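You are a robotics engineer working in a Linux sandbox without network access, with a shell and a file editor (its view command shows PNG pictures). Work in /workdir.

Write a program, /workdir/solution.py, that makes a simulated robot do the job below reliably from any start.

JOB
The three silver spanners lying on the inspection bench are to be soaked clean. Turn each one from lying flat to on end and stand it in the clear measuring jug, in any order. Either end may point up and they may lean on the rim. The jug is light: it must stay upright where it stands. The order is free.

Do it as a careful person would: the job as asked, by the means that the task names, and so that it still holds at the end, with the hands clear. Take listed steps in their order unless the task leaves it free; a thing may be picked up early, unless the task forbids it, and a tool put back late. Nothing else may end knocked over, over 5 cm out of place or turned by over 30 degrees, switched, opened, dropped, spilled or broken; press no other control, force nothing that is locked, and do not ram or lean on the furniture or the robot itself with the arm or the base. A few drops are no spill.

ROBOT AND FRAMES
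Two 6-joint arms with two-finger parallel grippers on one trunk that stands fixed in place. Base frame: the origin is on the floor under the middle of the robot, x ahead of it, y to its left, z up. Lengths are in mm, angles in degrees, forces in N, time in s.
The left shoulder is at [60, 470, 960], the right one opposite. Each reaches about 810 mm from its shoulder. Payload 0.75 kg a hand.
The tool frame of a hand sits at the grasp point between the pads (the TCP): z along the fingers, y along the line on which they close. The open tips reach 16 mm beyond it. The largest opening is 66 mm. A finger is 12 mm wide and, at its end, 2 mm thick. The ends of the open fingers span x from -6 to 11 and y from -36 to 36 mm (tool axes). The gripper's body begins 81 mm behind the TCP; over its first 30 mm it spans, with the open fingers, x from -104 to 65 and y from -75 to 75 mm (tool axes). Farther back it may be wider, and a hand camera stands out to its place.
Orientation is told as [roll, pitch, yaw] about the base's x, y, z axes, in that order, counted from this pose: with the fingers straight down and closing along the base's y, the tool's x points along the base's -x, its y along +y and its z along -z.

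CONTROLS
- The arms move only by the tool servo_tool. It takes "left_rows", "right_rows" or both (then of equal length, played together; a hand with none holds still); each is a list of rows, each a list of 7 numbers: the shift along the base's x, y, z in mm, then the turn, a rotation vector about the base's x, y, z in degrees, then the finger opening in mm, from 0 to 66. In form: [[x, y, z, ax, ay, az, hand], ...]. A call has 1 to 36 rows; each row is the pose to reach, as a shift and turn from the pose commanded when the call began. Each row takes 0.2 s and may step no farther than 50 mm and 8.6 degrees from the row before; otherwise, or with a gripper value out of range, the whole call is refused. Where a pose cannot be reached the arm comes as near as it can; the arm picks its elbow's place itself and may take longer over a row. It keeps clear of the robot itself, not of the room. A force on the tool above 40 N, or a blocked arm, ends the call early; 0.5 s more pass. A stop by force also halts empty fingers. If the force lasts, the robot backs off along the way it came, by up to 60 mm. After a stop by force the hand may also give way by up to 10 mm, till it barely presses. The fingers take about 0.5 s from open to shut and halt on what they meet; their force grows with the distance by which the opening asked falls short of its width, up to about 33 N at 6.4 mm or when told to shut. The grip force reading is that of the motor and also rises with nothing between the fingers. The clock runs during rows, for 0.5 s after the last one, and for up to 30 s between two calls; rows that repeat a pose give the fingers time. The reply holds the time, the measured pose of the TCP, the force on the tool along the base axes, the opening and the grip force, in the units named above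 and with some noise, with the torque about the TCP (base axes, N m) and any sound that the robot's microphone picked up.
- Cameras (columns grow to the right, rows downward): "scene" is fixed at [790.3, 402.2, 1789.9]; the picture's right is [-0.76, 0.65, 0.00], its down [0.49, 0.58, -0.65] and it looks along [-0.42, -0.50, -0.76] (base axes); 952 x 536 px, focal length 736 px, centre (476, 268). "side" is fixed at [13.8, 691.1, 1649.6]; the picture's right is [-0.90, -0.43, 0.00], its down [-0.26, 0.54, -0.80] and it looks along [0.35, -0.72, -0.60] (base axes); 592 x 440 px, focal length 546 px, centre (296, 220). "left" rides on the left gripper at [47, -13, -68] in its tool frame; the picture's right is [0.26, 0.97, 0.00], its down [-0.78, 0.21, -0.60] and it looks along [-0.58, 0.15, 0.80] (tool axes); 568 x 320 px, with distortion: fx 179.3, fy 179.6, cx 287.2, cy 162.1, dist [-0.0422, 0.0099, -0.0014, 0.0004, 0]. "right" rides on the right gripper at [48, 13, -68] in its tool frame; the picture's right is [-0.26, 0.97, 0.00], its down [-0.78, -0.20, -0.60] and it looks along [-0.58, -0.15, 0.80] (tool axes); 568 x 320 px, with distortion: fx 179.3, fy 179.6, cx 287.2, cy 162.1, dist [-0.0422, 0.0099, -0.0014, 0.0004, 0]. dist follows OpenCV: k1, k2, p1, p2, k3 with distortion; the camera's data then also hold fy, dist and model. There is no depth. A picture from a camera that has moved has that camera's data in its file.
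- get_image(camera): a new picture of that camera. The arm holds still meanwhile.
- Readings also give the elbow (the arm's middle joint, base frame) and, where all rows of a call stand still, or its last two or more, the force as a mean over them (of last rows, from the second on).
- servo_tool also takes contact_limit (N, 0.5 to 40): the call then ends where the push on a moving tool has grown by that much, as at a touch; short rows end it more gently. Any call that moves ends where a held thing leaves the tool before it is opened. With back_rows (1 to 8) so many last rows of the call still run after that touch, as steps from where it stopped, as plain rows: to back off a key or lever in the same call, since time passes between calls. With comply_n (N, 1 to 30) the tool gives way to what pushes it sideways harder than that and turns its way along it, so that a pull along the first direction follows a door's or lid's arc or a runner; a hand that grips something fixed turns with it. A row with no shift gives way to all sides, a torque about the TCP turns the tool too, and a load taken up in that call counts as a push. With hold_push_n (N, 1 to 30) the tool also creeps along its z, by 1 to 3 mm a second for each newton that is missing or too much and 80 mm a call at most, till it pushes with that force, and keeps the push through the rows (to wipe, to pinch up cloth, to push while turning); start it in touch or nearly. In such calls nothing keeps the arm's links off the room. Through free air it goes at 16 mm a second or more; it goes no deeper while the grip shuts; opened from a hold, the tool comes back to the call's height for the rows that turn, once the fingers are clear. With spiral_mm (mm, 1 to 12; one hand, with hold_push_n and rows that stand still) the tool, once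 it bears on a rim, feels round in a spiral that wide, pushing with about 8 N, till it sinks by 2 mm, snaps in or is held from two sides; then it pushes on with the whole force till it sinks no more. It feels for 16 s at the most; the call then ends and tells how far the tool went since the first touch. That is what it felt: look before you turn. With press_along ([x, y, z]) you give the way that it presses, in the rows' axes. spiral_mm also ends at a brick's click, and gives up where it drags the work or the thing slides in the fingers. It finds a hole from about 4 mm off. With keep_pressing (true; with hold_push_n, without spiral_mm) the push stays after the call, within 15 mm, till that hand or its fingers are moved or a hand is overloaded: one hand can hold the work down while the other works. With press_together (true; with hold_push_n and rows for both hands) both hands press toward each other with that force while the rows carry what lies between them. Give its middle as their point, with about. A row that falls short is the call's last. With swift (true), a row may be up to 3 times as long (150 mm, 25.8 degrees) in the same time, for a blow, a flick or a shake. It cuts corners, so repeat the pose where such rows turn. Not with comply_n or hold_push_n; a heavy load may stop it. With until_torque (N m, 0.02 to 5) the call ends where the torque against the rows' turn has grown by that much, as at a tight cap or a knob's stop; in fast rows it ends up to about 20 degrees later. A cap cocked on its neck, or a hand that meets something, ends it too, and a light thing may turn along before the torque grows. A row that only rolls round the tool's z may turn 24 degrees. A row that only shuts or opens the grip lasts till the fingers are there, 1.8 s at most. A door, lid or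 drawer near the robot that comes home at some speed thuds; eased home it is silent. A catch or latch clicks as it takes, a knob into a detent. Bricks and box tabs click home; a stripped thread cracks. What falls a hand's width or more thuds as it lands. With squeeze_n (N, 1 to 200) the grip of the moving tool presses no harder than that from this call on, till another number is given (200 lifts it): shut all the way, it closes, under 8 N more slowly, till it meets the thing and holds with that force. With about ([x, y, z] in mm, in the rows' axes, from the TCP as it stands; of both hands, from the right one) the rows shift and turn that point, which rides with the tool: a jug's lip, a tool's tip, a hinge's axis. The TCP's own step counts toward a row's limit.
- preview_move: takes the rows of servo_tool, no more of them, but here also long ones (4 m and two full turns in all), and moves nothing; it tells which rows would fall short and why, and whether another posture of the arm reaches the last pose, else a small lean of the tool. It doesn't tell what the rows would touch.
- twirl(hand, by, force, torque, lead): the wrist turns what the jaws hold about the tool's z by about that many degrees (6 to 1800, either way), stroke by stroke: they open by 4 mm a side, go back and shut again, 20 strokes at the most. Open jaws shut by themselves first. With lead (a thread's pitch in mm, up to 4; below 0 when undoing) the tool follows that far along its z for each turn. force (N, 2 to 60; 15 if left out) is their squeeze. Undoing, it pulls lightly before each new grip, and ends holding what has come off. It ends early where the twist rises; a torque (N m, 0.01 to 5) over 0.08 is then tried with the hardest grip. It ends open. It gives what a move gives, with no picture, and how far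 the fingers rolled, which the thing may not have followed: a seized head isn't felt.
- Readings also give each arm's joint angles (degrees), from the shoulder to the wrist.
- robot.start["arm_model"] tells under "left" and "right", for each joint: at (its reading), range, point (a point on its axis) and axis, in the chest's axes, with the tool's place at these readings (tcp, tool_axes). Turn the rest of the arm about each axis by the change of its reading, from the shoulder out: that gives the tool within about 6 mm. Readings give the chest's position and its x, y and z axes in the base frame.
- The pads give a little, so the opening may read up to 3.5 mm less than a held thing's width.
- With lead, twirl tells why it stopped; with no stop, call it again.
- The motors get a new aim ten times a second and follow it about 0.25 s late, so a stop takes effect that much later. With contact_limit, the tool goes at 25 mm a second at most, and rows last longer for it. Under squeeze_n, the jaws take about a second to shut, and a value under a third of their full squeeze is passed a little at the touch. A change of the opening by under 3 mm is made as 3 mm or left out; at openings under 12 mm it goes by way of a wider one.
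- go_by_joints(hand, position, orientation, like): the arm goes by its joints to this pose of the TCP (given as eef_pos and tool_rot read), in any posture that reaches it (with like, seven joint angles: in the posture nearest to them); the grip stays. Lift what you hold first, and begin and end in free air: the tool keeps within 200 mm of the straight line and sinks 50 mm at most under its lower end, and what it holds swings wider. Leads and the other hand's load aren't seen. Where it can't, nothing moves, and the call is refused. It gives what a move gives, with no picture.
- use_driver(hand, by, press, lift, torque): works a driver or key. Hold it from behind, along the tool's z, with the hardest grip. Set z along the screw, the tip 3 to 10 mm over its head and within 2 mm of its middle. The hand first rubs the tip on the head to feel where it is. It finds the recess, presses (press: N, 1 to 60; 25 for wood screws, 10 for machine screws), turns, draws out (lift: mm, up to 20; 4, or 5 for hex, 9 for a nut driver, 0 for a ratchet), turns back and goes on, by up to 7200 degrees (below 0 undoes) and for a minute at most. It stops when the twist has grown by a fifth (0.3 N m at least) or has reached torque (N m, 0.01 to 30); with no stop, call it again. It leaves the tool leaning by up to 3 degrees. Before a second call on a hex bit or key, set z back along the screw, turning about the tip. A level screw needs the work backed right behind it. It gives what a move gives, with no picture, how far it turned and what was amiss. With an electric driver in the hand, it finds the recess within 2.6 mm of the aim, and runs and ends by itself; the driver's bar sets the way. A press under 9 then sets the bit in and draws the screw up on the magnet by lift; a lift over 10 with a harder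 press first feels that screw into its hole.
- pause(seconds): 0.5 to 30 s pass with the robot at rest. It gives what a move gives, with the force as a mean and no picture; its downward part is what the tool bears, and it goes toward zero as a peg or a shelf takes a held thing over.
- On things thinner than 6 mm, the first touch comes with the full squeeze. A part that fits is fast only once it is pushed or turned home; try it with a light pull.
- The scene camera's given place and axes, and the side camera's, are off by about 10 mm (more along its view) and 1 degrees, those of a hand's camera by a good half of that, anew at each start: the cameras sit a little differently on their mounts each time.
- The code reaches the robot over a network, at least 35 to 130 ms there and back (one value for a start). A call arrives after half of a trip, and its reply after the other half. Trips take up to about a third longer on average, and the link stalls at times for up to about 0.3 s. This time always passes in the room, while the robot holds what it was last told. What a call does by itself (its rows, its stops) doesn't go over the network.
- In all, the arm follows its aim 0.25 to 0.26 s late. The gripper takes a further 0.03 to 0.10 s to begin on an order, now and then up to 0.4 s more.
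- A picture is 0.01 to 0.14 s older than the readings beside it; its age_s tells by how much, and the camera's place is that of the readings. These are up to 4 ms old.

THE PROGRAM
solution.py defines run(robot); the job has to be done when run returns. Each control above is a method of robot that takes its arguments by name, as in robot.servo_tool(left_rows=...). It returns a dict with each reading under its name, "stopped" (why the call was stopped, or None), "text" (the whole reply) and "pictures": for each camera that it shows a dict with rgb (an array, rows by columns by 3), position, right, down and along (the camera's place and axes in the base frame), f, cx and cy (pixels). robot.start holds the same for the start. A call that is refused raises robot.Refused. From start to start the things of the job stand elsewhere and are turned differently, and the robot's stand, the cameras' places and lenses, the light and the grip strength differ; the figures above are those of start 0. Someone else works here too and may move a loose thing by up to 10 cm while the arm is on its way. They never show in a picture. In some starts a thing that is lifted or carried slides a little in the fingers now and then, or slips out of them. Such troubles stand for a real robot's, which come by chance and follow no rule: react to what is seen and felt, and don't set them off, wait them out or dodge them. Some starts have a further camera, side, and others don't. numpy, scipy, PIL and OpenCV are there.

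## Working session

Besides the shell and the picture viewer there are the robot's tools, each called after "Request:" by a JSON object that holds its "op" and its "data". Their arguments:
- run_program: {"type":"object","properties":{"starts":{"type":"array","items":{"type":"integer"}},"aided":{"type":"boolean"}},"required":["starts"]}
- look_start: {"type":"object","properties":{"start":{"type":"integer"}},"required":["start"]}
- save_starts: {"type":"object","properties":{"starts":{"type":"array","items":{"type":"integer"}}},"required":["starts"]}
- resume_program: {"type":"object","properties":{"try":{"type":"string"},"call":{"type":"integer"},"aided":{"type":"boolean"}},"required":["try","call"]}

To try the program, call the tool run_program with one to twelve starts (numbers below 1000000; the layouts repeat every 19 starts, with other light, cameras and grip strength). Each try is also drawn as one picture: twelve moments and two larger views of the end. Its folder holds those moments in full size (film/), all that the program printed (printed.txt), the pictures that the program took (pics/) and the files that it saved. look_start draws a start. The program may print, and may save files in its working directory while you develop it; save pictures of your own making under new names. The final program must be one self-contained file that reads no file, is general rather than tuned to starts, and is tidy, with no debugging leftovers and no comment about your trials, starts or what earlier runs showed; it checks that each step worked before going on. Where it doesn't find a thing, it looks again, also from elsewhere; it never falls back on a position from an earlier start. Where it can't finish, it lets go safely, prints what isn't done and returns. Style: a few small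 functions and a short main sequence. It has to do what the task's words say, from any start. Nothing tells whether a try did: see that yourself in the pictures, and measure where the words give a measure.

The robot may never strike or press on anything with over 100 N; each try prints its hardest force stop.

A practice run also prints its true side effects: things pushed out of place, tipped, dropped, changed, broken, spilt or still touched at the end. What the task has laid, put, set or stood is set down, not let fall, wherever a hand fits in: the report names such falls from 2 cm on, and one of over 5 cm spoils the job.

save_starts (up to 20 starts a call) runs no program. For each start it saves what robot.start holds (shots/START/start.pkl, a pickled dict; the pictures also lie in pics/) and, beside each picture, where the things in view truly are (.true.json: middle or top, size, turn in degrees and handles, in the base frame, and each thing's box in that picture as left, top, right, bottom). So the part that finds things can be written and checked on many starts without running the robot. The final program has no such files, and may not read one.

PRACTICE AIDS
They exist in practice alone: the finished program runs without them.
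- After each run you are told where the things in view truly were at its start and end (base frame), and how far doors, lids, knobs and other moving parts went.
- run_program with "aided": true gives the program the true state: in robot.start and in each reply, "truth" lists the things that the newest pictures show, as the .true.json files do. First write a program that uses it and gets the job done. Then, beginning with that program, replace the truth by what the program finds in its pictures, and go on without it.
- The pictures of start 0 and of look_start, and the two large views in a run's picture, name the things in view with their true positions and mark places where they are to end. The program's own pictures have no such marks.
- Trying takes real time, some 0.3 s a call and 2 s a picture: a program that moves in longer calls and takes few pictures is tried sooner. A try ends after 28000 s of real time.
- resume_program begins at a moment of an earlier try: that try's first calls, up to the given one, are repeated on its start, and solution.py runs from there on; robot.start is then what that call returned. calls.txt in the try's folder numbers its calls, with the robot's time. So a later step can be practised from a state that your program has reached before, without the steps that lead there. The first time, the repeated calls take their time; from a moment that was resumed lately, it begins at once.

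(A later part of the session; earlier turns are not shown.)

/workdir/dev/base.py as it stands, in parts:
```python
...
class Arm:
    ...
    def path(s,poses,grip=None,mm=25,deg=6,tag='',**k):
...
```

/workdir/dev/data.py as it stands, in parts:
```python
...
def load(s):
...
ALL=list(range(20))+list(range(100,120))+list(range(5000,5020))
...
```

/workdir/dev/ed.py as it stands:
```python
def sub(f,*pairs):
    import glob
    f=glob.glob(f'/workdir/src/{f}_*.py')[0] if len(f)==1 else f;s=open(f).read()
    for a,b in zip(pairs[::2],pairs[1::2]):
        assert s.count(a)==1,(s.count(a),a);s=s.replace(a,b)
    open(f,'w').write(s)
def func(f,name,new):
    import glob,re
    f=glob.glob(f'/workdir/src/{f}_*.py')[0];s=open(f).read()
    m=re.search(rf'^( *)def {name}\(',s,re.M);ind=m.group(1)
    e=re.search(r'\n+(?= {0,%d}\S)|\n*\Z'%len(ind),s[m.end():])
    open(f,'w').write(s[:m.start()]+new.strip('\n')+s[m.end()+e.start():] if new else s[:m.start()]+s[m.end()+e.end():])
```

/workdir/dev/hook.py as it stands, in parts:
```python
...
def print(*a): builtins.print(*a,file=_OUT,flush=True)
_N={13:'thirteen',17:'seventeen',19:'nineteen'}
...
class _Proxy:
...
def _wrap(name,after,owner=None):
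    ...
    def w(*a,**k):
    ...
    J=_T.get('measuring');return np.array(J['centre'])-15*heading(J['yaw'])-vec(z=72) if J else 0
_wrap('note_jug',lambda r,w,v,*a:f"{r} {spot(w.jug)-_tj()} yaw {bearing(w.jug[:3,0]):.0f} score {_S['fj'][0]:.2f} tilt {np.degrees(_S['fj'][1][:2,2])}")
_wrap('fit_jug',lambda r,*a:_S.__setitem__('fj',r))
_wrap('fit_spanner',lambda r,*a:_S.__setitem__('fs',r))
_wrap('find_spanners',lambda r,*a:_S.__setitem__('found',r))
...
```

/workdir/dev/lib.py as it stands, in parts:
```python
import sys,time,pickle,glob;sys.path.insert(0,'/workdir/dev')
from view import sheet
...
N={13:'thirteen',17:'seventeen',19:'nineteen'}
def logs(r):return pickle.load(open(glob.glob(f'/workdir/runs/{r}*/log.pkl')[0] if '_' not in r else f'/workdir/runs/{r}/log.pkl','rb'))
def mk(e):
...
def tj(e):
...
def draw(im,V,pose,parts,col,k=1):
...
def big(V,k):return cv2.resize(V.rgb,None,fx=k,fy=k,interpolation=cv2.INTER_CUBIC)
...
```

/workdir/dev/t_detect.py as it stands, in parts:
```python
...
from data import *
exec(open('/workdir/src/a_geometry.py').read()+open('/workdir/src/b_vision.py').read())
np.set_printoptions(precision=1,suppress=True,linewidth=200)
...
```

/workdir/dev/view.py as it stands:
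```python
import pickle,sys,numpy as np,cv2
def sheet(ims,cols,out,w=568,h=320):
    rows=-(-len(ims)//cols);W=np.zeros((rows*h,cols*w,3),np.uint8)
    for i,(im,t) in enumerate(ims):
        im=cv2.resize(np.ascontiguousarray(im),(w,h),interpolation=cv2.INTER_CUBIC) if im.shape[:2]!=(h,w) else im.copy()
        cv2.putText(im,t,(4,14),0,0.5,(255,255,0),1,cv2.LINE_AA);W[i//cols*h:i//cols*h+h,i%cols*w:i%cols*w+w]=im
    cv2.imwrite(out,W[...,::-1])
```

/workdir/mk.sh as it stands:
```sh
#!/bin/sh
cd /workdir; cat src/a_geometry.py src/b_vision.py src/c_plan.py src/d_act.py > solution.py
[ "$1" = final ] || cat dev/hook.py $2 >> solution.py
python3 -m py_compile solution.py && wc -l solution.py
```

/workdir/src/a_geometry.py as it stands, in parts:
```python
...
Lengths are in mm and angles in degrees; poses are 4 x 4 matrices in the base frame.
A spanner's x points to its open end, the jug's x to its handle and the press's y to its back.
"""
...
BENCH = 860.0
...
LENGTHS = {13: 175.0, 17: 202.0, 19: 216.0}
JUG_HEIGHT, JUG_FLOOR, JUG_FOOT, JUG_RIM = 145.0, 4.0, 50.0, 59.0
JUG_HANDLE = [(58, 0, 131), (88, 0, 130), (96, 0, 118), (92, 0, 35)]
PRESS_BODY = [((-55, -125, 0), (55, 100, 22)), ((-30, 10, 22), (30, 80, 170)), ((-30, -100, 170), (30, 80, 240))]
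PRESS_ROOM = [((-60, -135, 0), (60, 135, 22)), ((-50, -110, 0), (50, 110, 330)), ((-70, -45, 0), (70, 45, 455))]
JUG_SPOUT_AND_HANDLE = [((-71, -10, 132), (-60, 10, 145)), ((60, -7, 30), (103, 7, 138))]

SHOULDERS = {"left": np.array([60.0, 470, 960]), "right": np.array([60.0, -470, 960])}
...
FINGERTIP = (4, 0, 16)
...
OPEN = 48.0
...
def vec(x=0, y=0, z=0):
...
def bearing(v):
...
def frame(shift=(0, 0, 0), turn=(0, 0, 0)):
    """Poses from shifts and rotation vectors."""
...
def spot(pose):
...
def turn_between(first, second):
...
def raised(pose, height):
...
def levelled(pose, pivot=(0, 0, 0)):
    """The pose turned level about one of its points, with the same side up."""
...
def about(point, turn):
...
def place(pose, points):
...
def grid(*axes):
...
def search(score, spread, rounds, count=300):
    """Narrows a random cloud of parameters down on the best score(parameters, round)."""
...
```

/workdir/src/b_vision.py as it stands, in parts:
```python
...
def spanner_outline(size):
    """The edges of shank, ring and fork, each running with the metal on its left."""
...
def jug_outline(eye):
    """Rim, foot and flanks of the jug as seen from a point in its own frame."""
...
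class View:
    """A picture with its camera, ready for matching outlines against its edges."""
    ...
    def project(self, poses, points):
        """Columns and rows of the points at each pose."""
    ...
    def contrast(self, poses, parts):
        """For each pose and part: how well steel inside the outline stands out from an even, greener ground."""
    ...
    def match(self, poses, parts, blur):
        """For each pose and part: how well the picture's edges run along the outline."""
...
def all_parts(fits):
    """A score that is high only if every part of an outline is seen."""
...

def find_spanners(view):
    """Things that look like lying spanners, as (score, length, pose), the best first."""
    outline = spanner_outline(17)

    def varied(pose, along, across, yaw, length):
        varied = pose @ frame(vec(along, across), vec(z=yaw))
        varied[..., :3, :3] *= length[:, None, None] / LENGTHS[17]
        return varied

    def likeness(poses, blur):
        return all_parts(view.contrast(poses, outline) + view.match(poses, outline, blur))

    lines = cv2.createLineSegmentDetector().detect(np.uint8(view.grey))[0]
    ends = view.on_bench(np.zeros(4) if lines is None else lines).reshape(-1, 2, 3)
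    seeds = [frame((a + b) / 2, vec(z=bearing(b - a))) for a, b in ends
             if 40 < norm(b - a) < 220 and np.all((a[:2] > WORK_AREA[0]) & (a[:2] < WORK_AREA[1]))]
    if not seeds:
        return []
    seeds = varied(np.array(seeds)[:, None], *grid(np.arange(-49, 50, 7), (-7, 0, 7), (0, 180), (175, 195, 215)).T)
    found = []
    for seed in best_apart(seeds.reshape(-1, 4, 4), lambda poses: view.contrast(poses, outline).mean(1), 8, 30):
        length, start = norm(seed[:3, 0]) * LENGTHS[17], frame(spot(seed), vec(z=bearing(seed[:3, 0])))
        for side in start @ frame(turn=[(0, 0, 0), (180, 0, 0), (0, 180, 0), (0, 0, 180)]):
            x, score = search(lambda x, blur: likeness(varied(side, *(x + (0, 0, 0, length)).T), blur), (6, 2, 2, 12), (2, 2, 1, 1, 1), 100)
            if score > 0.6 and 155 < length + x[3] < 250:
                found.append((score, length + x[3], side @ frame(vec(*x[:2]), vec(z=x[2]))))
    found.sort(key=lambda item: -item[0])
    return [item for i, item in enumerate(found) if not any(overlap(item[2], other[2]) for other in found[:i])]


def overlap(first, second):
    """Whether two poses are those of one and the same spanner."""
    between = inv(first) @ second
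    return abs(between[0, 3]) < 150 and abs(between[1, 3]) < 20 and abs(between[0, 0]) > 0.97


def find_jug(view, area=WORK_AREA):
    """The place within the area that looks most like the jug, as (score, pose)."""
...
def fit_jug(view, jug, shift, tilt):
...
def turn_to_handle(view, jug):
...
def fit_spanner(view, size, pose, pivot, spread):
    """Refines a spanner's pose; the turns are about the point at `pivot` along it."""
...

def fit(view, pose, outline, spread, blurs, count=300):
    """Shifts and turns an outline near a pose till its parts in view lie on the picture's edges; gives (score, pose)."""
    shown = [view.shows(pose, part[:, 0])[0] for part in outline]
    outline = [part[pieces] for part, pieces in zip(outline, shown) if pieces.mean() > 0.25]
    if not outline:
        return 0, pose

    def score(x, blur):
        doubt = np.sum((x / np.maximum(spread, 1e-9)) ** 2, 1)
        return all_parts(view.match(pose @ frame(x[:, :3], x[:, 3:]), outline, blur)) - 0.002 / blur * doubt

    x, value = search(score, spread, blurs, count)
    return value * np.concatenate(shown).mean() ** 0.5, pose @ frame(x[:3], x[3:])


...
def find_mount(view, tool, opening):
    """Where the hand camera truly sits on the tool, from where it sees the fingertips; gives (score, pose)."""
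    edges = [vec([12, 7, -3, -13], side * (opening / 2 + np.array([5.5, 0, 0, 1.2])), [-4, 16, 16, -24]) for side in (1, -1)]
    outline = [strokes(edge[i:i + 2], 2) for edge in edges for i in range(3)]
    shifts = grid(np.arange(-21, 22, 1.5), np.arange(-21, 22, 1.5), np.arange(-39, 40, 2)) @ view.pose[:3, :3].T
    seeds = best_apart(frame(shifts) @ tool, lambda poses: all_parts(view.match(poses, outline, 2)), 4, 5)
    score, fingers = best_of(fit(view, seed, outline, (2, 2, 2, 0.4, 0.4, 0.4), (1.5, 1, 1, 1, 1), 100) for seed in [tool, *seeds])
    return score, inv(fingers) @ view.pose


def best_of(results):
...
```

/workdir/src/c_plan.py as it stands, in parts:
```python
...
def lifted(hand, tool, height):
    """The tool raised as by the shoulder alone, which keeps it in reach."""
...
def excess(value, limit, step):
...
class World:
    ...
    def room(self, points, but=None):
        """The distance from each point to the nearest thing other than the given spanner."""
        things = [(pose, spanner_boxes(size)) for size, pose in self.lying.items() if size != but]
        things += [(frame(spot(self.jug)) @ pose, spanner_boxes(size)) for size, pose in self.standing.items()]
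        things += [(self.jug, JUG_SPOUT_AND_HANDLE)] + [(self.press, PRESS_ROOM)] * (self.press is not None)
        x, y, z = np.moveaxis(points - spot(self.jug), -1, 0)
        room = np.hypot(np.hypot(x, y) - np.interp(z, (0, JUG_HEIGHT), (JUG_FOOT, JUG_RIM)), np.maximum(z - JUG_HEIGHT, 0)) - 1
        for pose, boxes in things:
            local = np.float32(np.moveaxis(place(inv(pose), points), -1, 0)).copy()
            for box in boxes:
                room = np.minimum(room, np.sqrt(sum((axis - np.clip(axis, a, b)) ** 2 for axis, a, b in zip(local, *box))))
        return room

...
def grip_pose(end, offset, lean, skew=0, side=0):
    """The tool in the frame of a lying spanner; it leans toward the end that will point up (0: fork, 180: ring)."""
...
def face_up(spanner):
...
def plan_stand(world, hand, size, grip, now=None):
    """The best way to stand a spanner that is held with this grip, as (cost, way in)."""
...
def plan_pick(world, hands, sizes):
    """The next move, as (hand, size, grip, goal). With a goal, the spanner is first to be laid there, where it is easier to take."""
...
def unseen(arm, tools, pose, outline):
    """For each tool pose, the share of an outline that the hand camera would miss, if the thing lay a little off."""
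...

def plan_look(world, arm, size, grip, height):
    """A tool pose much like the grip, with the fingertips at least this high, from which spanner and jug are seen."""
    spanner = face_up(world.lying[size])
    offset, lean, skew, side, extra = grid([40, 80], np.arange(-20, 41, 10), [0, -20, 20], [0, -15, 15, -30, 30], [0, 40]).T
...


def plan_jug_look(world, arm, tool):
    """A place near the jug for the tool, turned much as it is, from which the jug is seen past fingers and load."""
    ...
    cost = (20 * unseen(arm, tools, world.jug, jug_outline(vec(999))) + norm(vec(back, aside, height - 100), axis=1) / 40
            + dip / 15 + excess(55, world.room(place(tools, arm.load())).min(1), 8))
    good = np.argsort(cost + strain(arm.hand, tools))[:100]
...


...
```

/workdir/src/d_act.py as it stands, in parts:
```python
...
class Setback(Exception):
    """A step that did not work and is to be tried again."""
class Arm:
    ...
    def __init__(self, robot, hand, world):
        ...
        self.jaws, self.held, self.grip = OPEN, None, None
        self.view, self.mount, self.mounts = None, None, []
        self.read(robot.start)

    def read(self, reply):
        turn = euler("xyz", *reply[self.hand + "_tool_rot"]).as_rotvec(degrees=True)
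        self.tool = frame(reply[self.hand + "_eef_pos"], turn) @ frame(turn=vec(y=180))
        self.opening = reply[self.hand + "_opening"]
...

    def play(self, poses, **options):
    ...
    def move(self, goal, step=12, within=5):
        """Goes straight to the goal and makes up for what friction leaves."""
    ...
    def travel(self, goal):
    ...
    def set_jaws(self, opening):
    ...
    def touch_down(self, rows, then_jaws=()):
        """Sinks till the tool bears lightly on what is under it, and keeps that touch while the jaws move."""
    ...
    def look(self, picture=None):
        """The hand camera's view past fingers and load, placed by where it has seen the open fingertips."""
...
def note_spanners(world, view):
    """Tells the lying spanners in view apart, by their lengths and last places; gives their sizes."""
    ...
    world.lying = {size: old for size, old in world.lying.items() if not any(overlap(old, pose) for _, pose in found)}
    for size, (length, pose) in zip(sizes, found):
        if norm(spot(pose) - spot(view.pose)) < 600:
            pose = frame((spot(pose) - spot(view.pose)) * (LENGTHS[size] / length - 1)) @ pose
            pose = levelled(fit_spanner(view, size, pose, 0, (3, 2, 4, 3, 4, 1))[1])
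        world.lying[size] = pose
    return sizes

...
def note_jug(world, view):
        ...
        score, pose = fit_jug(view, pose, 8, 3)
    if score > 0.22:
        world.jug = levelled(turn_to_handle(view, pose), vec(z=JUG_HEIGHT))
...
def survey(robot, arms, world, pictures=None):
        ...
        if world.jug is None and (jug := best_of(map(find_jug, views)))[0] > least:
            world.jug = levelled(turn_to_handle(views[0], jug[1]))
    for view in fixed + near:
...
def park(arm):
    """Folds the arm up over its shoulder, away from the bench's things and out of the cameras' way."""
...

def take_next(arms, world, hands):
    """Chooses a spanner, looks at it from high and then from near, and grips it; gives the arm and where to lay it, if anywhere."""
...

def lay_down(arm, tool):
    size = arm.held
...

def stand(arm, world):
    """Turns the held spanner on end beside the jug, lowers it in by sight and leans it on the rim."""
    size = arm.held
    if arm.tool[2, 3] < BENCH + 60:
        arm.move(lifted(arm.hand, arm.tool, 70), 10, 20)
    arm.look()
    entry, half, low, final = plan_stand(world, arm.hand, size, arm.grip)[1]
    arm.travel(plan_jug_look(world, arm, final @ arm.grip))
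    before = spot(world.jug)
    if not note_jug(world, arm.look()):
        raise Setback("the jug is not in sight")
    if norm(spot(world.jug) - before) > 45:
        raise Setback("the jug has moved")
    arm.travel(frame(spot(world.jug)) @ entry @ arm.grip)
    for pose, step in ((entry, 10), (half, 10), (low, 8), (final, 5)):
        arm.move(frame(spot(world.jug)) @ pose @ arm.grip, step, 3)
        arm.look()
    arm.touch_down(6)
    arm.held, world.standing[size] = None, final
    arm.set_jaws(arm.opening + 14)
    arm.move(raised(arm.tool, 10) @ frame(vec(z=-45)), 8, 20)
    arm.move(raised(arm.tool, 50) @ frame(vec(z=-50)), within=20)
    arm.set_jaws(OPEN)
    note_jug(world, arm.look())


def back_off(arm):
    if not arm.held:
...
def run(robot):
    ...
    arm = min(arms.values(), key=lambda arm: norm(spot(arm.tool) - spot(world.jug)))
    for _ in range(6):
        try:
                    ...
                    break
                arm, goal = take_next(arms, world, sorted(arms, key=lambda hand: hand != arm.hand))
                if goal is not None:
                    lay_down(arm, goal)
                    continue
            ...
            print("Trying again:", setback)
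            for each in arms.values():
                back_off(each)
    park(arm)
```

View /tmp/s.png

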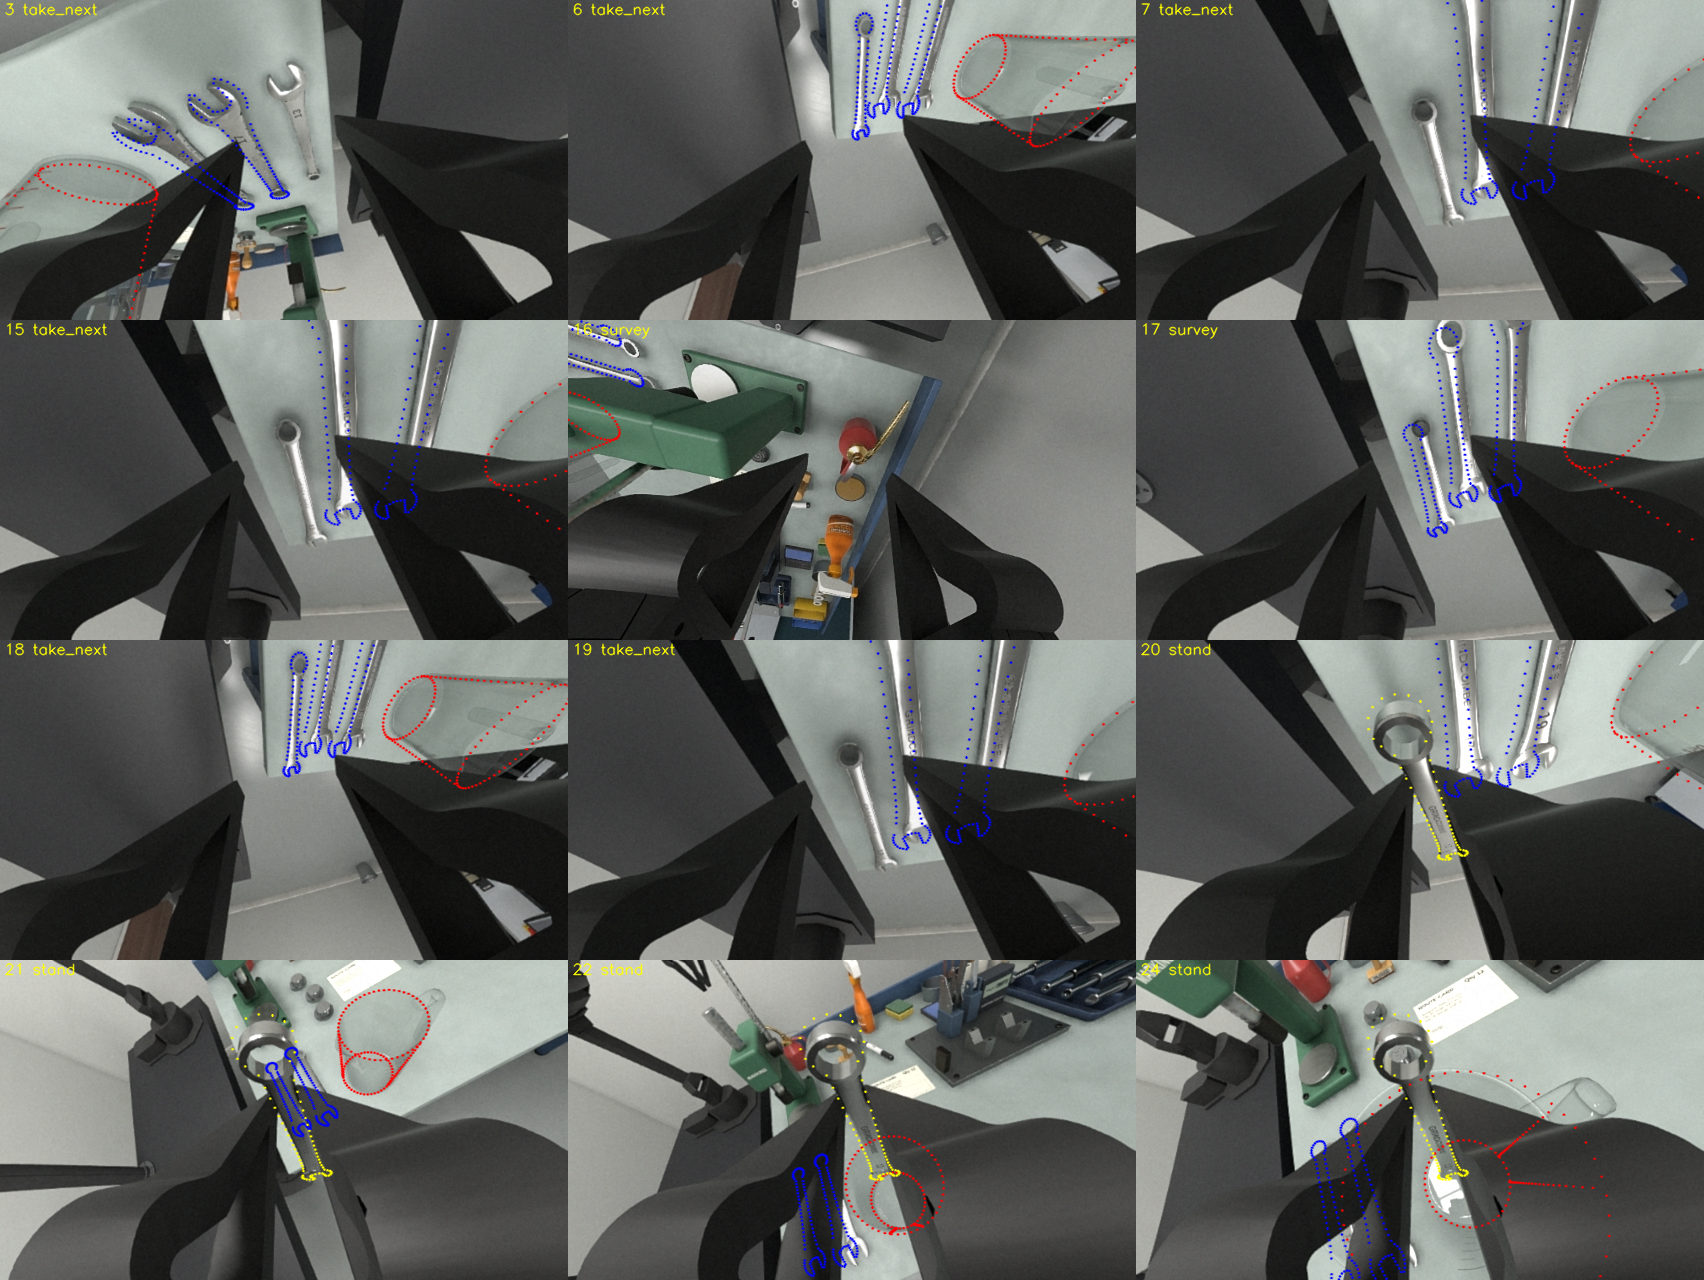

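```bash
cd /workdir; cat > /tmp/t.py <<'E'
import sys;sys.path.insert(0,'/workdir/dev')
from lib import *
import lib,inspect
src=open('/workdir/src/b_vision.py').read();src=src[src.index('def find_spanners'):src.index('def overlap')].replace('score > 0.6','score > 0.2');exec(src)
L=logs('014');ims=[]
for i in (3,7,15,19,28):
    e=L[i];V,W=mk(e);k=4;im=big(V,k);n=17 if i==28 else 13
    F=find_spanners(V);print(i,[(round(s,2),round(l),spot(p).round()) for s,l,p in F])
    s,l,p=min(F,key=lambda f:norm(spot(f[2])-e['truth'][N[n]]['centre']))
    P=p.copy();P[:3,:3]*=l/202;o=spanner_outline(17);print('   ',V.contrast(P[None],o)*100,V.match(P[None],o,1)*100,V.match(P[None],o,2)*100);draw(im,V,P,o,(255,0,0),k)
    s,P=fit_spanner(V,n,p,0,(6,3,6,3,4,2));o=spanner_outline(n);print('   ',s,V.contrast(P[None],o)*100,V.match(P[None],o,1)*100,spot(P));draw(im,V,P,o,(0,0,255),k)
    u,v=V.project(P,np.concatenate(o)[:,0]);u=int((u.min()+u.max())/2*k);v=int(np.clip((v.min()+v.max())/2*k,330,950));ims.append((im[v-330:v+330,u-170:u+170],str(i)))
sheet(ims,5,'/tmp/s.png',340,660)
E
python3 /tmp/t.py
```

```text
3 [(np.float32(0.58), 211, array([326., -48., 866.])), (np.float32(0.37), 166, array([320., 277., 866.])), (np.float32(0.31), 168, array([188., 148., 866.])), (np.float32(0.26), 160, array([180., 174., 866.])), (np.float32(0.26), 173, array([440.,  40., 866.]))]
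    [[53.4 41.7 52.2]] [[16.  11.3 14.3]] [[24.1 11.5 20.3]]
    0.20930852544716114 [[31.8 23.  30.9]] [[18.8 45.3 19.2]] [324.2 -56.  872.6]
7 [(np.float32(0.52), 169, array([ 290., -103.,  866.])), (np.float32(0.41), 173, array([ 130., -157.,  866.])), (np.float32(0.37), 203, array([333., -83., 866.])), (np.float32(0.31), 186, array([ 713., -470.,  866.]))]
    [[56.6 58.  22.5]] [[16.9 22.6 17.3]] [[20.2 32.7 12.8]]
    0.166934689463208 [[44.8 67.1 -6.5]] [[21.3 24.8 15.1]] [ 293.4 -109.1  857.7]
15 [(np.float32(0.58), 173, array([ 290., -106.,  866.])), (np.float32(0.41), 216, array([ 113., -172.,  866.])), (np.float32(0.35), 187, array([329., -71., 866.])), (np.float32(0.3), 210, array([ 707., -459.,  866.]))]
    [[53.7 60.4 27.5]] [[10.  29.1 21.1]] [[17.4 35.1 20. ]]
    0.21132621005780372 [[63.8 37.1 33.6]] [[17.4 27.  20. ]] [ 289.8 -116.8  852.7]
19 [(np.float32(0.66), 173, array([ 289., -107.,  866.])), (np.float32(0.4), 205, array([ 103., -172.,  866.])), (np.float32(0.34), 188, array([334., -52., 866.])), (np.float32(0.23), 167, array([ 227., -404.,  866.]))]
    [[57.2 60.  40.1]] [[17.6 20.2 20.2]] [[21.7 29.4 18.1]]
    0.21526334930230534 [[ 44.8  64.9 -21.3]] [[21.2 26.2 19.2]] [ 292.8 -109.6  860.5]
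28 [(np.float32(0.97), 201, array([330., -51., 866.])), (np.float32(0.49), 222, array([388., -47., 866.])), (np.float32(0.36), 249, array([278., -34., 866.])), (np.float32(0.32), 187, array([491., 320., 866.]))]
    [[71.2 88.3 73.1]] [[16.6 45.5 23.2]] [[24.1 32.  27.7]]
    0.2676081196281587 [[73.2 83.5 66.3]] [[23.3 48.3 24.7]] [331.4 -44.9 852.8]
```

View /tmp/s.png

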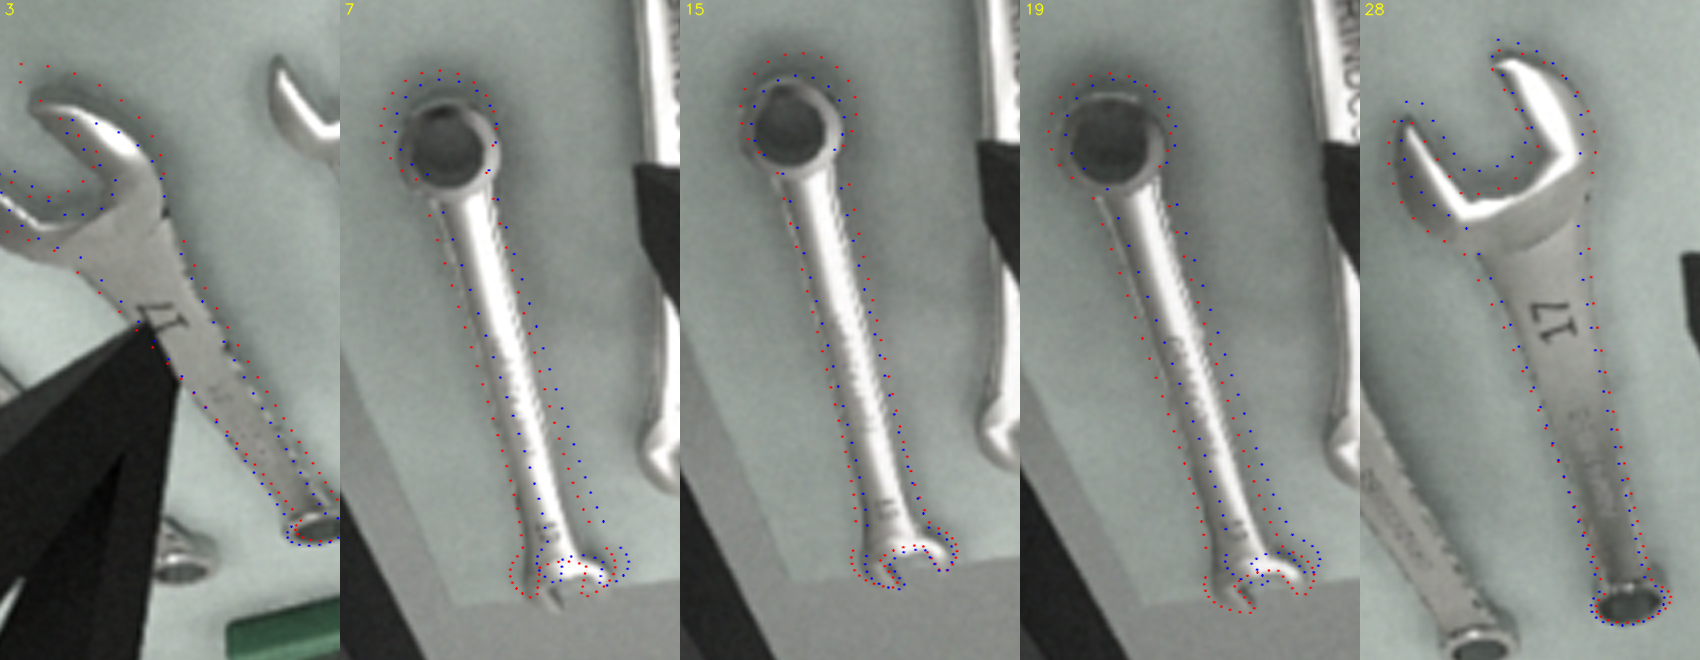

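```bash
cd /workdir; export OMP_NUM_THREADS=1 OPENBLAS_NUM_THREADS=1; cat > /tmp/t.py <<'E'
import sys;sys.path.insert(0,'/workdir/dev')
from lib import *
def g(G):return f"tip{place(G,np.array([FINGERTIP]))[0]} lean{np.degrees(np.arcsin(G[2,0]*np.sign(G[2,2]))):.1f} az{bearing(G[:3,0]):.0f} side{np.degrees(G[2,1]):.0f}"
ims=[]
for r,ids in(('013',(4,5)),('014',(20,21,22,24,29,30,31,33))):
  L=logs(r)
  for i in ids:
    e=L[i];V,W=mk(e);k=2;im=big(V,k);n=e['held'];P0=e['tool']@inv(e['grip']);pv=place(e['grip'],vec(*FINGERTIP)[None])[0,0]
    s,P=fit_spanner(V,n,P0,pv,(6,1.5,1.5,2,7,3));print(r,i,f'{s:.2f}',g(e['grip']),'->',g(inv(P)@e['tool']))
    draw(im,V,P,spanner_outline(n),(255,0,0),k);ims.append((im[:560,380:720],str(i)))
sheet(ims,5,'/tmp/s.png',340,560)
E
python3 /tmp/t.py; cat > dev/t_jug.py <<'E'
from lib import *
from data import load,ALL
def one(s):
    d,T=load(s);o=f'{s:5d}';J=tj(dict(truth=T))
    for c in('scene','side'):
        if c in d['pictures']:
            V=View(d['pictures'][c]);sc,P=find_jug(V);P=turn_to_handle(V,P);Q=levelled(P)
            o+=f" {c} {sc:.2f} e{norm((spot(Q)-spot(J))[:2]):2.0f},{(spot(Q)-spot(J))[2]:+3.0f} y{bearing((inv(J)@P)[:3,0]):+4.0f}"
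    return o.ljust(58)
from multiprocessing import Pool
R=Pool(2).map(one,ALL[:45])
for i in range(0,len(R),3):print('|'.join(R[i:i+3]))
E
python3 dev/t_jug.py
```

```text
013 4 0.15 tip[29.8  0.  -6. ] lean28.0 az-0 side0 -> tip[40.4 -0.4 -0.8] lean26.4 az-0 side1
013 5 0.17 tip[29.8  0.  -6. ] lean28.0 az-0 side0 -> tip[35.7  0.1 -4.4] lean28.5 az-3 side2
014 20 0.17 tip[-47.3  -0.   -6. ] lean20.0 az180 side0 -> tip[-58.6   0.4  -2.6] lean10.0 az180 side-1
014 21 0.18 tip[-47.3  -0.   -6. ] lean20.0 az180 side0 -> tip[-52.5   0.3  -6. ] lean23.0 az180 side-1
014 22 0.17 tip[-47.3  -0.   -6. ] lean20.0 az180 side0 -> tip[-53.7   0.4  -6. ] lean20.6 az-178 side-3
014 24 0.22 tip[-47.3  -0.   -6. ] lean20.0 az180 side0 -> tip[-53.8   0.5  -5.7] lean21.0 az-179 side-2
014 29 0.17 tip[34.3 -0.  -6. ] lean28.0 az-0 side0 -> tip[35.9 -1.3 -4.1] lean29.5 az-3 side3
014 30 0.18 tip[34.3 -0.  -6. ] lean28.0 az-0 side0 -> tip[35.7 -0.7 -4.8] lean28.9 az-3 side2
014 31 0.14 tip[34.3 -0.  -6. ] lean28.0 az-0 side0 -> tip[36.5 -0.8 -4.3] lean29.0 az-3 side2
014 33 0.17 tip[34.3 -0.  -6. ] lean28.0 az-0 side0 -> tip[35.6 -0.7 -1.8] lean27.4 az0 side-3
    0 scene 0.31 e14, +7 y  -9 side 0.23 e15, -6 y+153    |    1 scene 0.25 e20, -5 y+147 side 0.34 e10, +9 y  -9    |    2 scene 0.24 e41,-11 y +37 side 0.32 e 5, -8 y +10    
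    3 scene 0.20 e23, -2 y+145 side 0.35 e 8, -6 y  -0    |    4 scene 0.31 e 6,+10 y  -4 side 0.35 e11, +7 y  +9    |    5 scene 0.29 e21,-11 y+160 side 0.31 e 6, -0 y  -8    
    6 scene 0.31 e14,+12 y  +1 side 0.36 e 8, -4 y  +2    |    7 scene 0.34 e18,-15 y  +2 side 0.36 e 4, -1 y-161    |    8 scene 0.31 e14, -9 y  +4 side 0.31 e16, -6 y  -3    
    9 scene 0.27 e17,-12 y  -5 side 0.29 e 7, -2 y+156    |   10 scene 0.30 e16, +5 y  -3 side 0.31 e 5,-13 y  +7    |   11 scene 0.37 e26, -1 y+151 side 0.28 e 4,-12 y  +7    
   12 scene 0.33 e35, +6 y+152 side 0.36 e 8, +7 y  +5    |   13 scene 0.36 e 7, +7 y +30 side 0.36 e15, -9 y  +3    |   14 scene 0.33 e14, +4 y  -1 side 0.34 e15, -4 y  +5    
   15 scene 0.34 e31, +4 y  -3 side 0.31 e 5,-17 y  +8    |   16 scene 0.28 e16,-10 y  +2 side 0.32 e 9, +9 y  -9    |   17 scene 0.28 e 4,+12 y  +2 side 0.30 e 3, +1 y +30    
   18 scene 0.31 e20, +0 y  +3 side 0.36 e 8, +5 y  -9    |   19 scene 0.32 e22, +0 y  -8 side 0.34 e 9, -6 y  -1    |  100 scene 0.11 e100, -5 y +94 side 0.31 e 6, +4 y  +7   
  101 scene 0.33 e14,-17 y  -3 side 0.30 e 7, -1 y  -0    |  102 scene 0.29 e12,-10 y +12 side 0.36 e13, +4 y  -6    |  103 scene 0.35 e12, +2 y  -3 side 0.29 e17, -4 y  -0    
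  104 scene 0.32 e14,-18 y  -3 side 0.36 e14, -9 y+143    |  105 scene 0.33 e30, -0 y +99 side 0.29 e 3, -3 y  +3    |  106 scene 0.36 e24,+11 y+151 side 0.34 e11, -0 y  -6    
  107 scene 0.32 e19,-13 y  -3 side 0.32 e 4,-11 y  -0    |  108 scene 0.26 e22, +9 y  +3 side 0.25 e20, -6 y  -8    |  109 scene 0.28 e14, -2 y  -1 side 0.25 e16, -8 y+150    
  110 scene 0.31 e11, +3 y  -1 side 0.32 e18, -7 y  -0    |  111 scene 0.26 e12, -7 y  +2 side 0.27 e25, -8 y  -8    |  112 scene 0.35 e34, +1 y  -1 side 0.34 e 6, +1 y -10    
  113 scene 0.34 e25, -9 y  -1 side 0.37 e 2, -4 y-164    |  114 scene 0.34 e22, -3 y+143 side 0.33 e11, -5 y  -1    |  115 scene 0.30 e11, -8 y  -1 side 0.37 e 2, -1 y  -0    
  116 scene 0.33 e 2, +0 y  +3 side 0.28 e 6, -7 y  -6    |  117 scene 0.31 e13, +4 y  -0 side 0.28 e 2, -4 y +85    |  118 scene 0.37 e13, +7 y+146 side 0.32 e12, -7 y  -0    
  119 scene 0.34 e29,+10 y+159 side 0.33 e 4, -3 y  +2    | 5000 scene 0.24 e36, +6 y+157 side 0.35 e 9,+10 y -10    | 5001 scene 0.35 e24, -5 y -28 side 0.37 e16, -1 y  -0    
 5002 scene 0.24 e17, -5 y+139 side 0.32 e10, +7 y  -1    | 5003 scene 0.36 e16, -9 y+155 side 0.40 e 8, -1 y  -8    | 5004 scene 0.30 e12,+10 y  +2 side 0.33 e 8, +5 y +13    
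```

View /tmp/s.png

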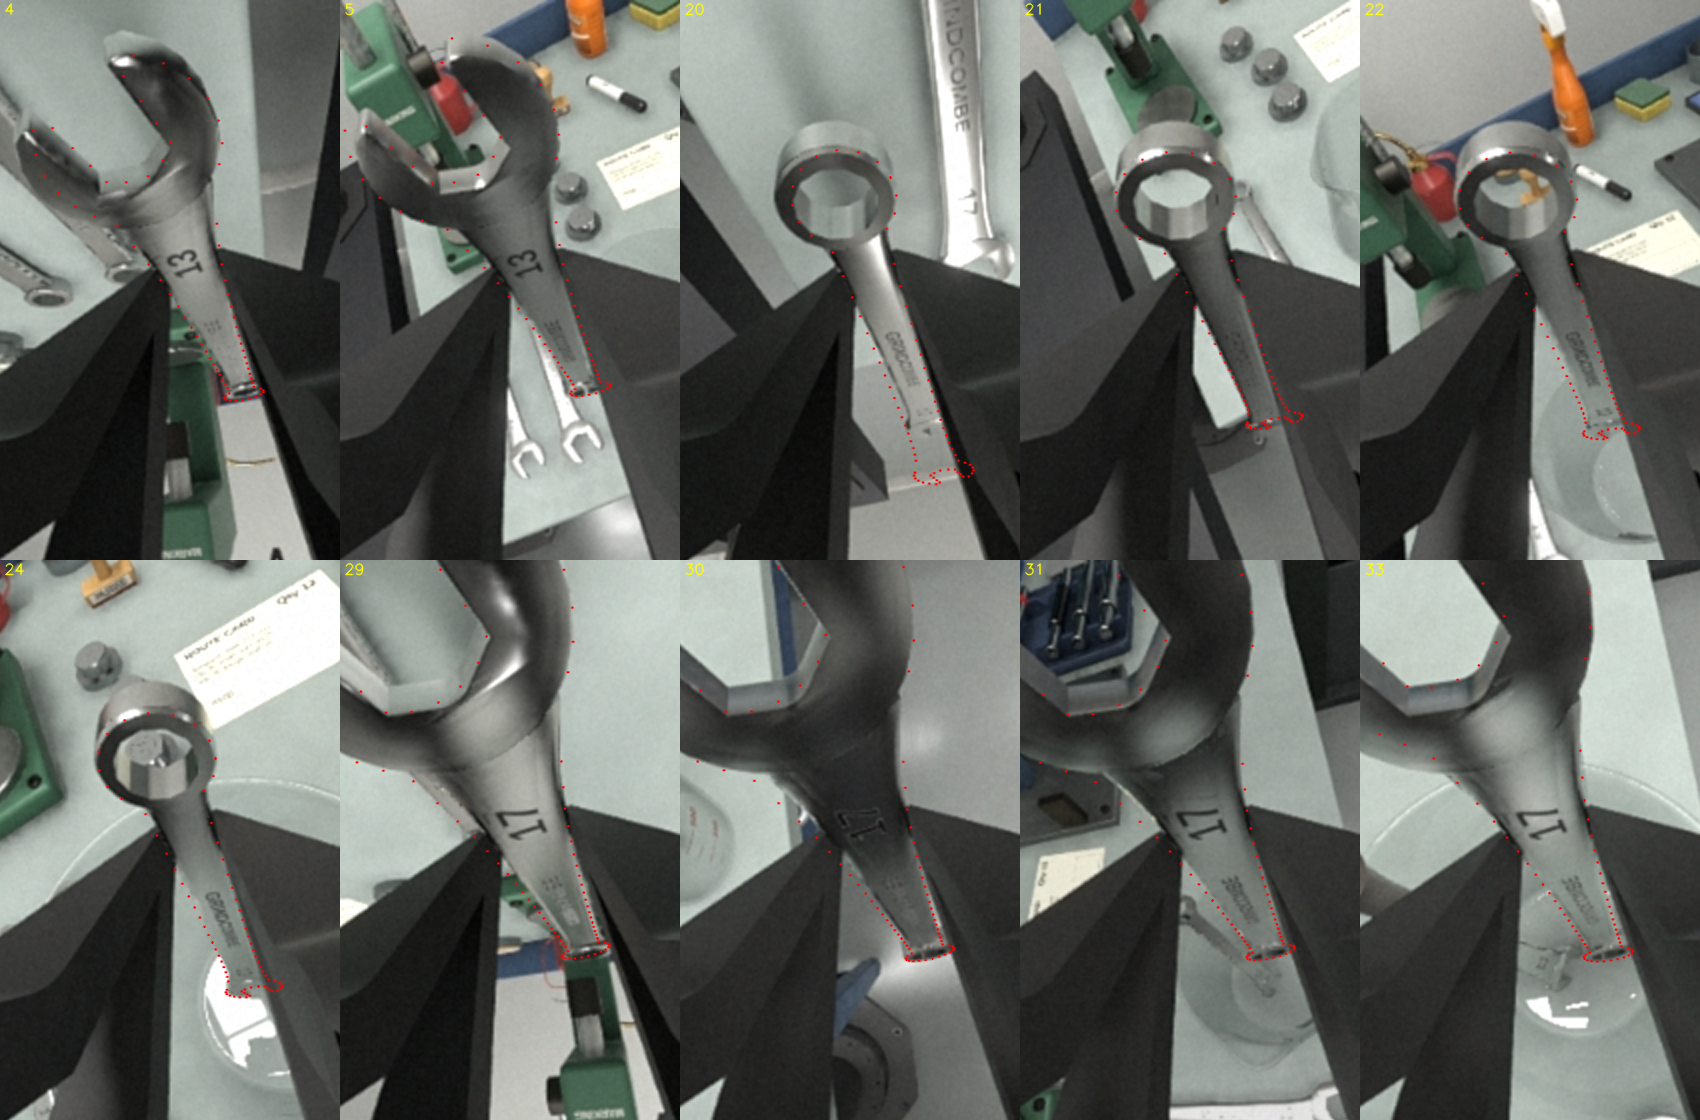

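```bash
cd /workdir/dev; python3 - <<'E'
from ed import *
sub('a','JUG_HANDLE = [(58, 0, 131), (88, 0, 130), (96, 0, 118), (92, 0, 35)]\n','','JUG_SPOUT_AND_HANDLE = [((-71, -10, 132), (-60, 10, 145)), ((60, -7, 30), (103, 7, 138))]\n','',
 'JUG_HEIGHT, JUG_FLOOR, JUG_FOOT, JUG_RIM = 145.0, 4.0, 50.0, 59.0','JUG_HEIGHT, JUG_FLOOR = 145.0, 4.0\nJUG_FOOT, JUG_RIM, JUG_SPOUT = 50.0, 59.0, 70.0',
 "A spanner's x points to its open end, the jug's x to its handle and the press's y to its back.","A spanner's x points to its fork. A grip is the tool's pose in the frame of a spanner.")
func('b','turn_to_handle','')
sub('b','''        varied[..., :3, :3] *= length[:, None, None] / LENGTHS[17]
''','''        varied[..., :3, :3] *= (length[:, None, None] / LENGTHS[17]) ** np.array([1, 1.7, 1])
''')
func('b','fit_spanner','''
def fit_spanner(view, size, pose, pivot, spread, lying=False):
    """Refines a spanner's pose; the turns are about the point at `pivot` along it."""
    outline = [part - vec(pivot) for part in spanner_outline(size)]
    score, pose = fit(view, pose @ frame(vec(pivot)), outline, spread, (4, 3, 3, 2, 2, 1.5, 1.5, 1.5), lying)
    return score, pose @ frame(vec(-pivot))
''')
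sub('b','def fit(view, pose, outline, spread, blurs, count=300):','def fit(view, pose, outline, spread, blurs, lying=False):',
'''        doubt = np.sum((x / np.maximum(spread, 1e-9)) ** 2, 1)
        return all_parts(view.match(pose @ frame(x[:, :3], x[:, 3:]), outline, blur)) - 0.002 / blur * doubt

    x, value = search(score, spread, blurs, count)''','''        poses, doubt = pose @ frame(x[:, :3], x[:, 3:]), np.sum((x / np.maximum(spread, 1e-9)) ** 2, 1)
        if lying:
            return all_parts(view.match(poses, outline, blur) + view.contrast(poses, outline)) - 0.015 * doubt
        return all_parts(view.match(poses, outline, blur)) - 0.002 / blur * doubt

    x, value = search(score, spread, blurs)''','(1.5, 1, 1, 1, 1), 100) for','(1.5, 1, 1, 1, 1)) for')
sub('c','''        things += [(self.jug, JUG_SPOUT_AND_HANDLE)] + [(self.press, PRESS_ROOM)] * (self.press is not None)
''','''        things += [] if self.press is None else [(self.press, PRESS_ROOM)]
''','''        room = np.hypot(np.hypot(x, y) - np.interp(z, (0, JUG_HEIGHT), (JUG_FOOT, JUG_RIM)), np.maximum(z - JUG_HEIGHT, 0)) - 1
''','''        inner, outer = (np.interp(z, (0, 125, JUG_HEIGHT), (JUG_FOOT, JUG_RIM - 1, top)) for top in (JUG_RIM, JUG_SPOUT))
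        room = np.hypot(np.hypot(x, y) - np.clip(np.hypot(x, y), inner, outer), np.maximum(z - JUG_HEIGHT, 0)) - 1
''',"excess(55, world.room(place(tools, arm.load()))","excess(70, world.room(place(tools, arm.load()))")
func('c','plan_look','''
def plan_look(world, arm, size, grip):
    """A tool pose much like the grip but higher than the jug, from which spanner and jug are seen."""
    spanner = face_up(world.lying[size])
    offset, lean, skew, side, height = grid([40, 80], np.arange(-20, 41, 10), [0, -20, 20], np.arange(-30, 31, 15), [185, 230]).T
    grips = grip_pose(180 * (grip[0, 0] < 0), offset, lean, skew, side)
    grips = grips @ frame(vec(z=height / grips[:, 2, 2]))
    tools, unlike = spanner @ grips, np.sum((grips - grip)[:, :3, :3] ** 2, (1, 2))
    cost = (world.cost(arm.hand, tools, 66) + 3 * unlike + (lean / 20) ** 2 + height / 40
            + 30 * unseen(arm, tools, spanner, spanner_outline(size)) + 10 * unseen(arm, tools, world.jug, jug_outline(vec(999))))
    return tools[cost.argmin()]
''')
sub('d','''        self.view, self.mount, self.mounts = None, None, []
''','''        self.view, self.mount, self.mounts, self.sag = None, None, [], frame()
''','''frame(reply[self.hand + "_eef_pos"], turn) @ frame(turn=vec(y=180))''','''frame(reply[self.hand + "_eef_pos"]) @ self.sag @ frame(turn=turn) @ frame(turn=vec(y=180))''',
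'''    for size, (length, pose) in zip(sizes, found):
        if norm(spot(pose) - spot(view.pose)) < 600:
            pose = frame((spot(pose) - spot(view.pose)) * (LENGTHS[size] / length - 1)) @ pose
            pose = levelled(fit_spanner(view, size, pose, 0, (3, 2, 4, 3, 4, 1))[1])
        world.lying[size] = pose
''','''    world.lying.update((size, pose) for size, (_, pose) in zip(sizes, found))
''','levelled(turn_to_handle(views[0], jug[1]))','frame(spot(jug[1]))')
func('d','note_jug','''
def note_jug(world, arm):
    """Finds the jug anew in the hand's view and tells whether it stands upright. Its axis shows how far the hand sags."""
    score, pose = fit_jug(arm.view, world.jug, 14, 3)
    if score < 0.25:
        score, pose = best_of([(score, pose), find_jug(arm.view, world.jug[:2, 3] + [[-130], [130]])])
    score, pose = fit_jug(arm.view, levelled(pose, vec(z=100)), 5, 3)
    if score < 0.2:
        return False
    sag = np.degrees(np.cross(pose[:3, 2], vec(z=1)))
    upright = about(spot(arm.tool), sag)
    arm.sag, arm.tool, arm.view.pose = frame(turn=sag) @ arm.sag, upright @ arm.tool, upright @ arm.view.pose
    world.jug = frame(spot(upright @ pose))
    return True
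''')
func('d','take_next','''
def choose(arms, world, hands):
    """Picks the next spanner and looks at it from above; gives (arm, size, grip, where to lay it first or None)."""
    hand, size, grip, _ = plan_pick(world, hands, sorted(world.lying))
    arm = arms[hand]
    for other in arms.values():
        if other is not arm and norm((spot(other.tool) - spot(world.lying[size]))[:2]) < 400:
            park(other)
    arm.travel(plan_look(world, arm, size, grip))
    arm.look()
    note_jug(world, arm)
    if size not in note_spanners(world, arm.view):
        world.lying.pop(size, None)
        raise Setback("the spanner is not where it was")
    return arm, *plan_pick(world, [hand], [size])[1:]
''')
func('d','grasp','''
def grasp(arm, world, size, grip):
    """Checks the spanner's place from just above it, then sets the fingertips on the bench and shuts them."""
    spanner = world.lying[size]
    tool = face_up(spanner) @ grip
    arm.travel(lifted(arm.hand, tool, 45))
    score, spanner = fit_spanner(arm.look(), size, spanner, grip[0, 3], (14, 12, 5, 2, 3, 4), lying=True)
    if score < 0.45:
        raise Setback("the spanner has moved")
    spanner = world.lying[size] = levelled(spanner, vec(grip[0, 3]))
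    if norm(spot(face_up(spanner) @ grip) - spot(tool)) > 30:
        raise Setback("the spanner has moved")
    tool = face_up(spanner) @ grip
    arm.move(raised(tool, 18), 6, 2.5)
    arm.touch_down(14, [0] * 5)
    if not 0.7 * size < arm.opening < 1.2 * size + 1:
        raise Setback("the fingers missed the shank")
    world.places.append(face_up(world.lying.pop(size)))
    arm.held, arm.grip = size, inv(spanner) @ tool
''')
func('d','lay_down','''
def seat(arm, tool):
    """Lowers the load till it is borne from below, then takes the push off so that the hand stays put on opening."""
    for depth in (7, 14, 21, 28):
        arm.move(raised(tool, -depth), 4, np.inf)
        short = arm.tool[2, 3] - tool[2, 3] + depth
        if short > 4.5:
            break
    arm.play([raised(arm.tool, short + 3)])


def lay_down(arm, tool):
    size, tool = arm.held, raised(tool, arm.tool[2, 3] - tool[2, 3])
    arm.move(raised(arm.tool, 15), 8)
    arm.move(raised(tool, 15), 8)
    seat(arm, tool)
    arm.held, arm.world.lying[size] = None, levelled(tool @ inv(arm.grip))
    arm.set_jaws(OPEN)
    arm.move(lifted(arm.hand, arm.tool, 60), within=25)
''')
func('d','stand','''
def stand(arm, world):
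    """Turns the held spanner on end beside the jug, lowers it in by sight and leans it on the rim."""
    size = arm.held
    if arm.tool[2, 3] < BENCH + 60:
        arm.move(lifted(arm.hand, arm.tool, 70), 10, 30)
    arm.look()
    entry, half, low, final = plan_stand(world, arm.hand, size, arm.grip)[1]
    arm.travel(plan_jug_look(world, arm, final @ arm.grip))
    before = spot(world.jug)
    arm.look()
    if not note_jug(world, arm):
        raise Setback("the jug is not in sight")
    if norm(spot(world.jug) - before) > 45:
        raise Setback("the jug has moved")
    arm.travel(world.jug @ entry @ arm.grip)
    for pose in entry, half, low:
        arm.move(world.jug @ pose @ arm.grip, 10, 4)
    arm.look()
    seat(arm, world.jug @ final @ arm.grip)
    arm.held, world.standing[size] = None, final
    arm.set_jaws(arm.opening + 14)
    arm.move(raised(arm.tool, 20) @ frame(vec(z=-20)), 6, 8)
    arm.move(raised(arm.tool, 50) @ frame(vec(z=-70)), within=25)
    arm.set_jaws(OPEN)
    arm.look()
''')
sub('d','''                arm, goal = take_next(arms, world, sorted(arms, key=lambda hand: hand != arm.hand))
''','''                arm, size, grip, goal = choose(arms, world, sorted(arms, key=lambda hand: hand != arm.hand))
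                grasp(arm, world, size, grip)
''','lay_down(arm, goal)','lay_down(arm, goal @ grip)','range(6):','range(9):','''            for each in arms.values():
                back_off(each)''','''            back_off(arm)''')
sub('/workdir/dev/hook.py','''yaw {bearing(w.jug[:3,0]):.0f} score {_S['fj'][0]:.2f} tilt {np.degrees(_S['fj'][1][:2,2])}''','''score {_S['fj'][0]:.2f} sag {np.degrees(v.sag[:2,2])}''',
"_wrap('fit_spanner',lambda r,*a:_S.__setitem__('fs',r))","_wrap('fit_spanner',lambda r,v,n,P,*a,**k:_S.__setitem__('fs',r) or k and f\"{r[0]:.2f} shift {spot(inv(face_up(P))@r[1])} turn {turn_between(P,r[1])} err {spot(r[1])-(_T[_N[n]]['centre'] if _N[n] in _T else 0)}\")")
E
cd ..; ./mk.sh; cat > lg.sh <<'E'
#!/bin/sh
for f in /workdir/runs/$1*/out.txt; do echo "== $f"; grep -v -E -e ' pic [a-z]+ *$' -e '^look' -e '^note_grip' -e '/(move|travel|set_jaws) .* o[0-9.]+ *$' -e '(stand|travel|lay_down)/(move|travel) .* o[0-9.]+ +\[[tsn][^[]*\[[^[]*$' $f | sed -E 's/ \([0-9.]+s\)//; s/ +/ /g; s/\[ /[/g' | cut -c1-190; done
E
chmod +x lg.sh
```

```text
877 solution.py
```

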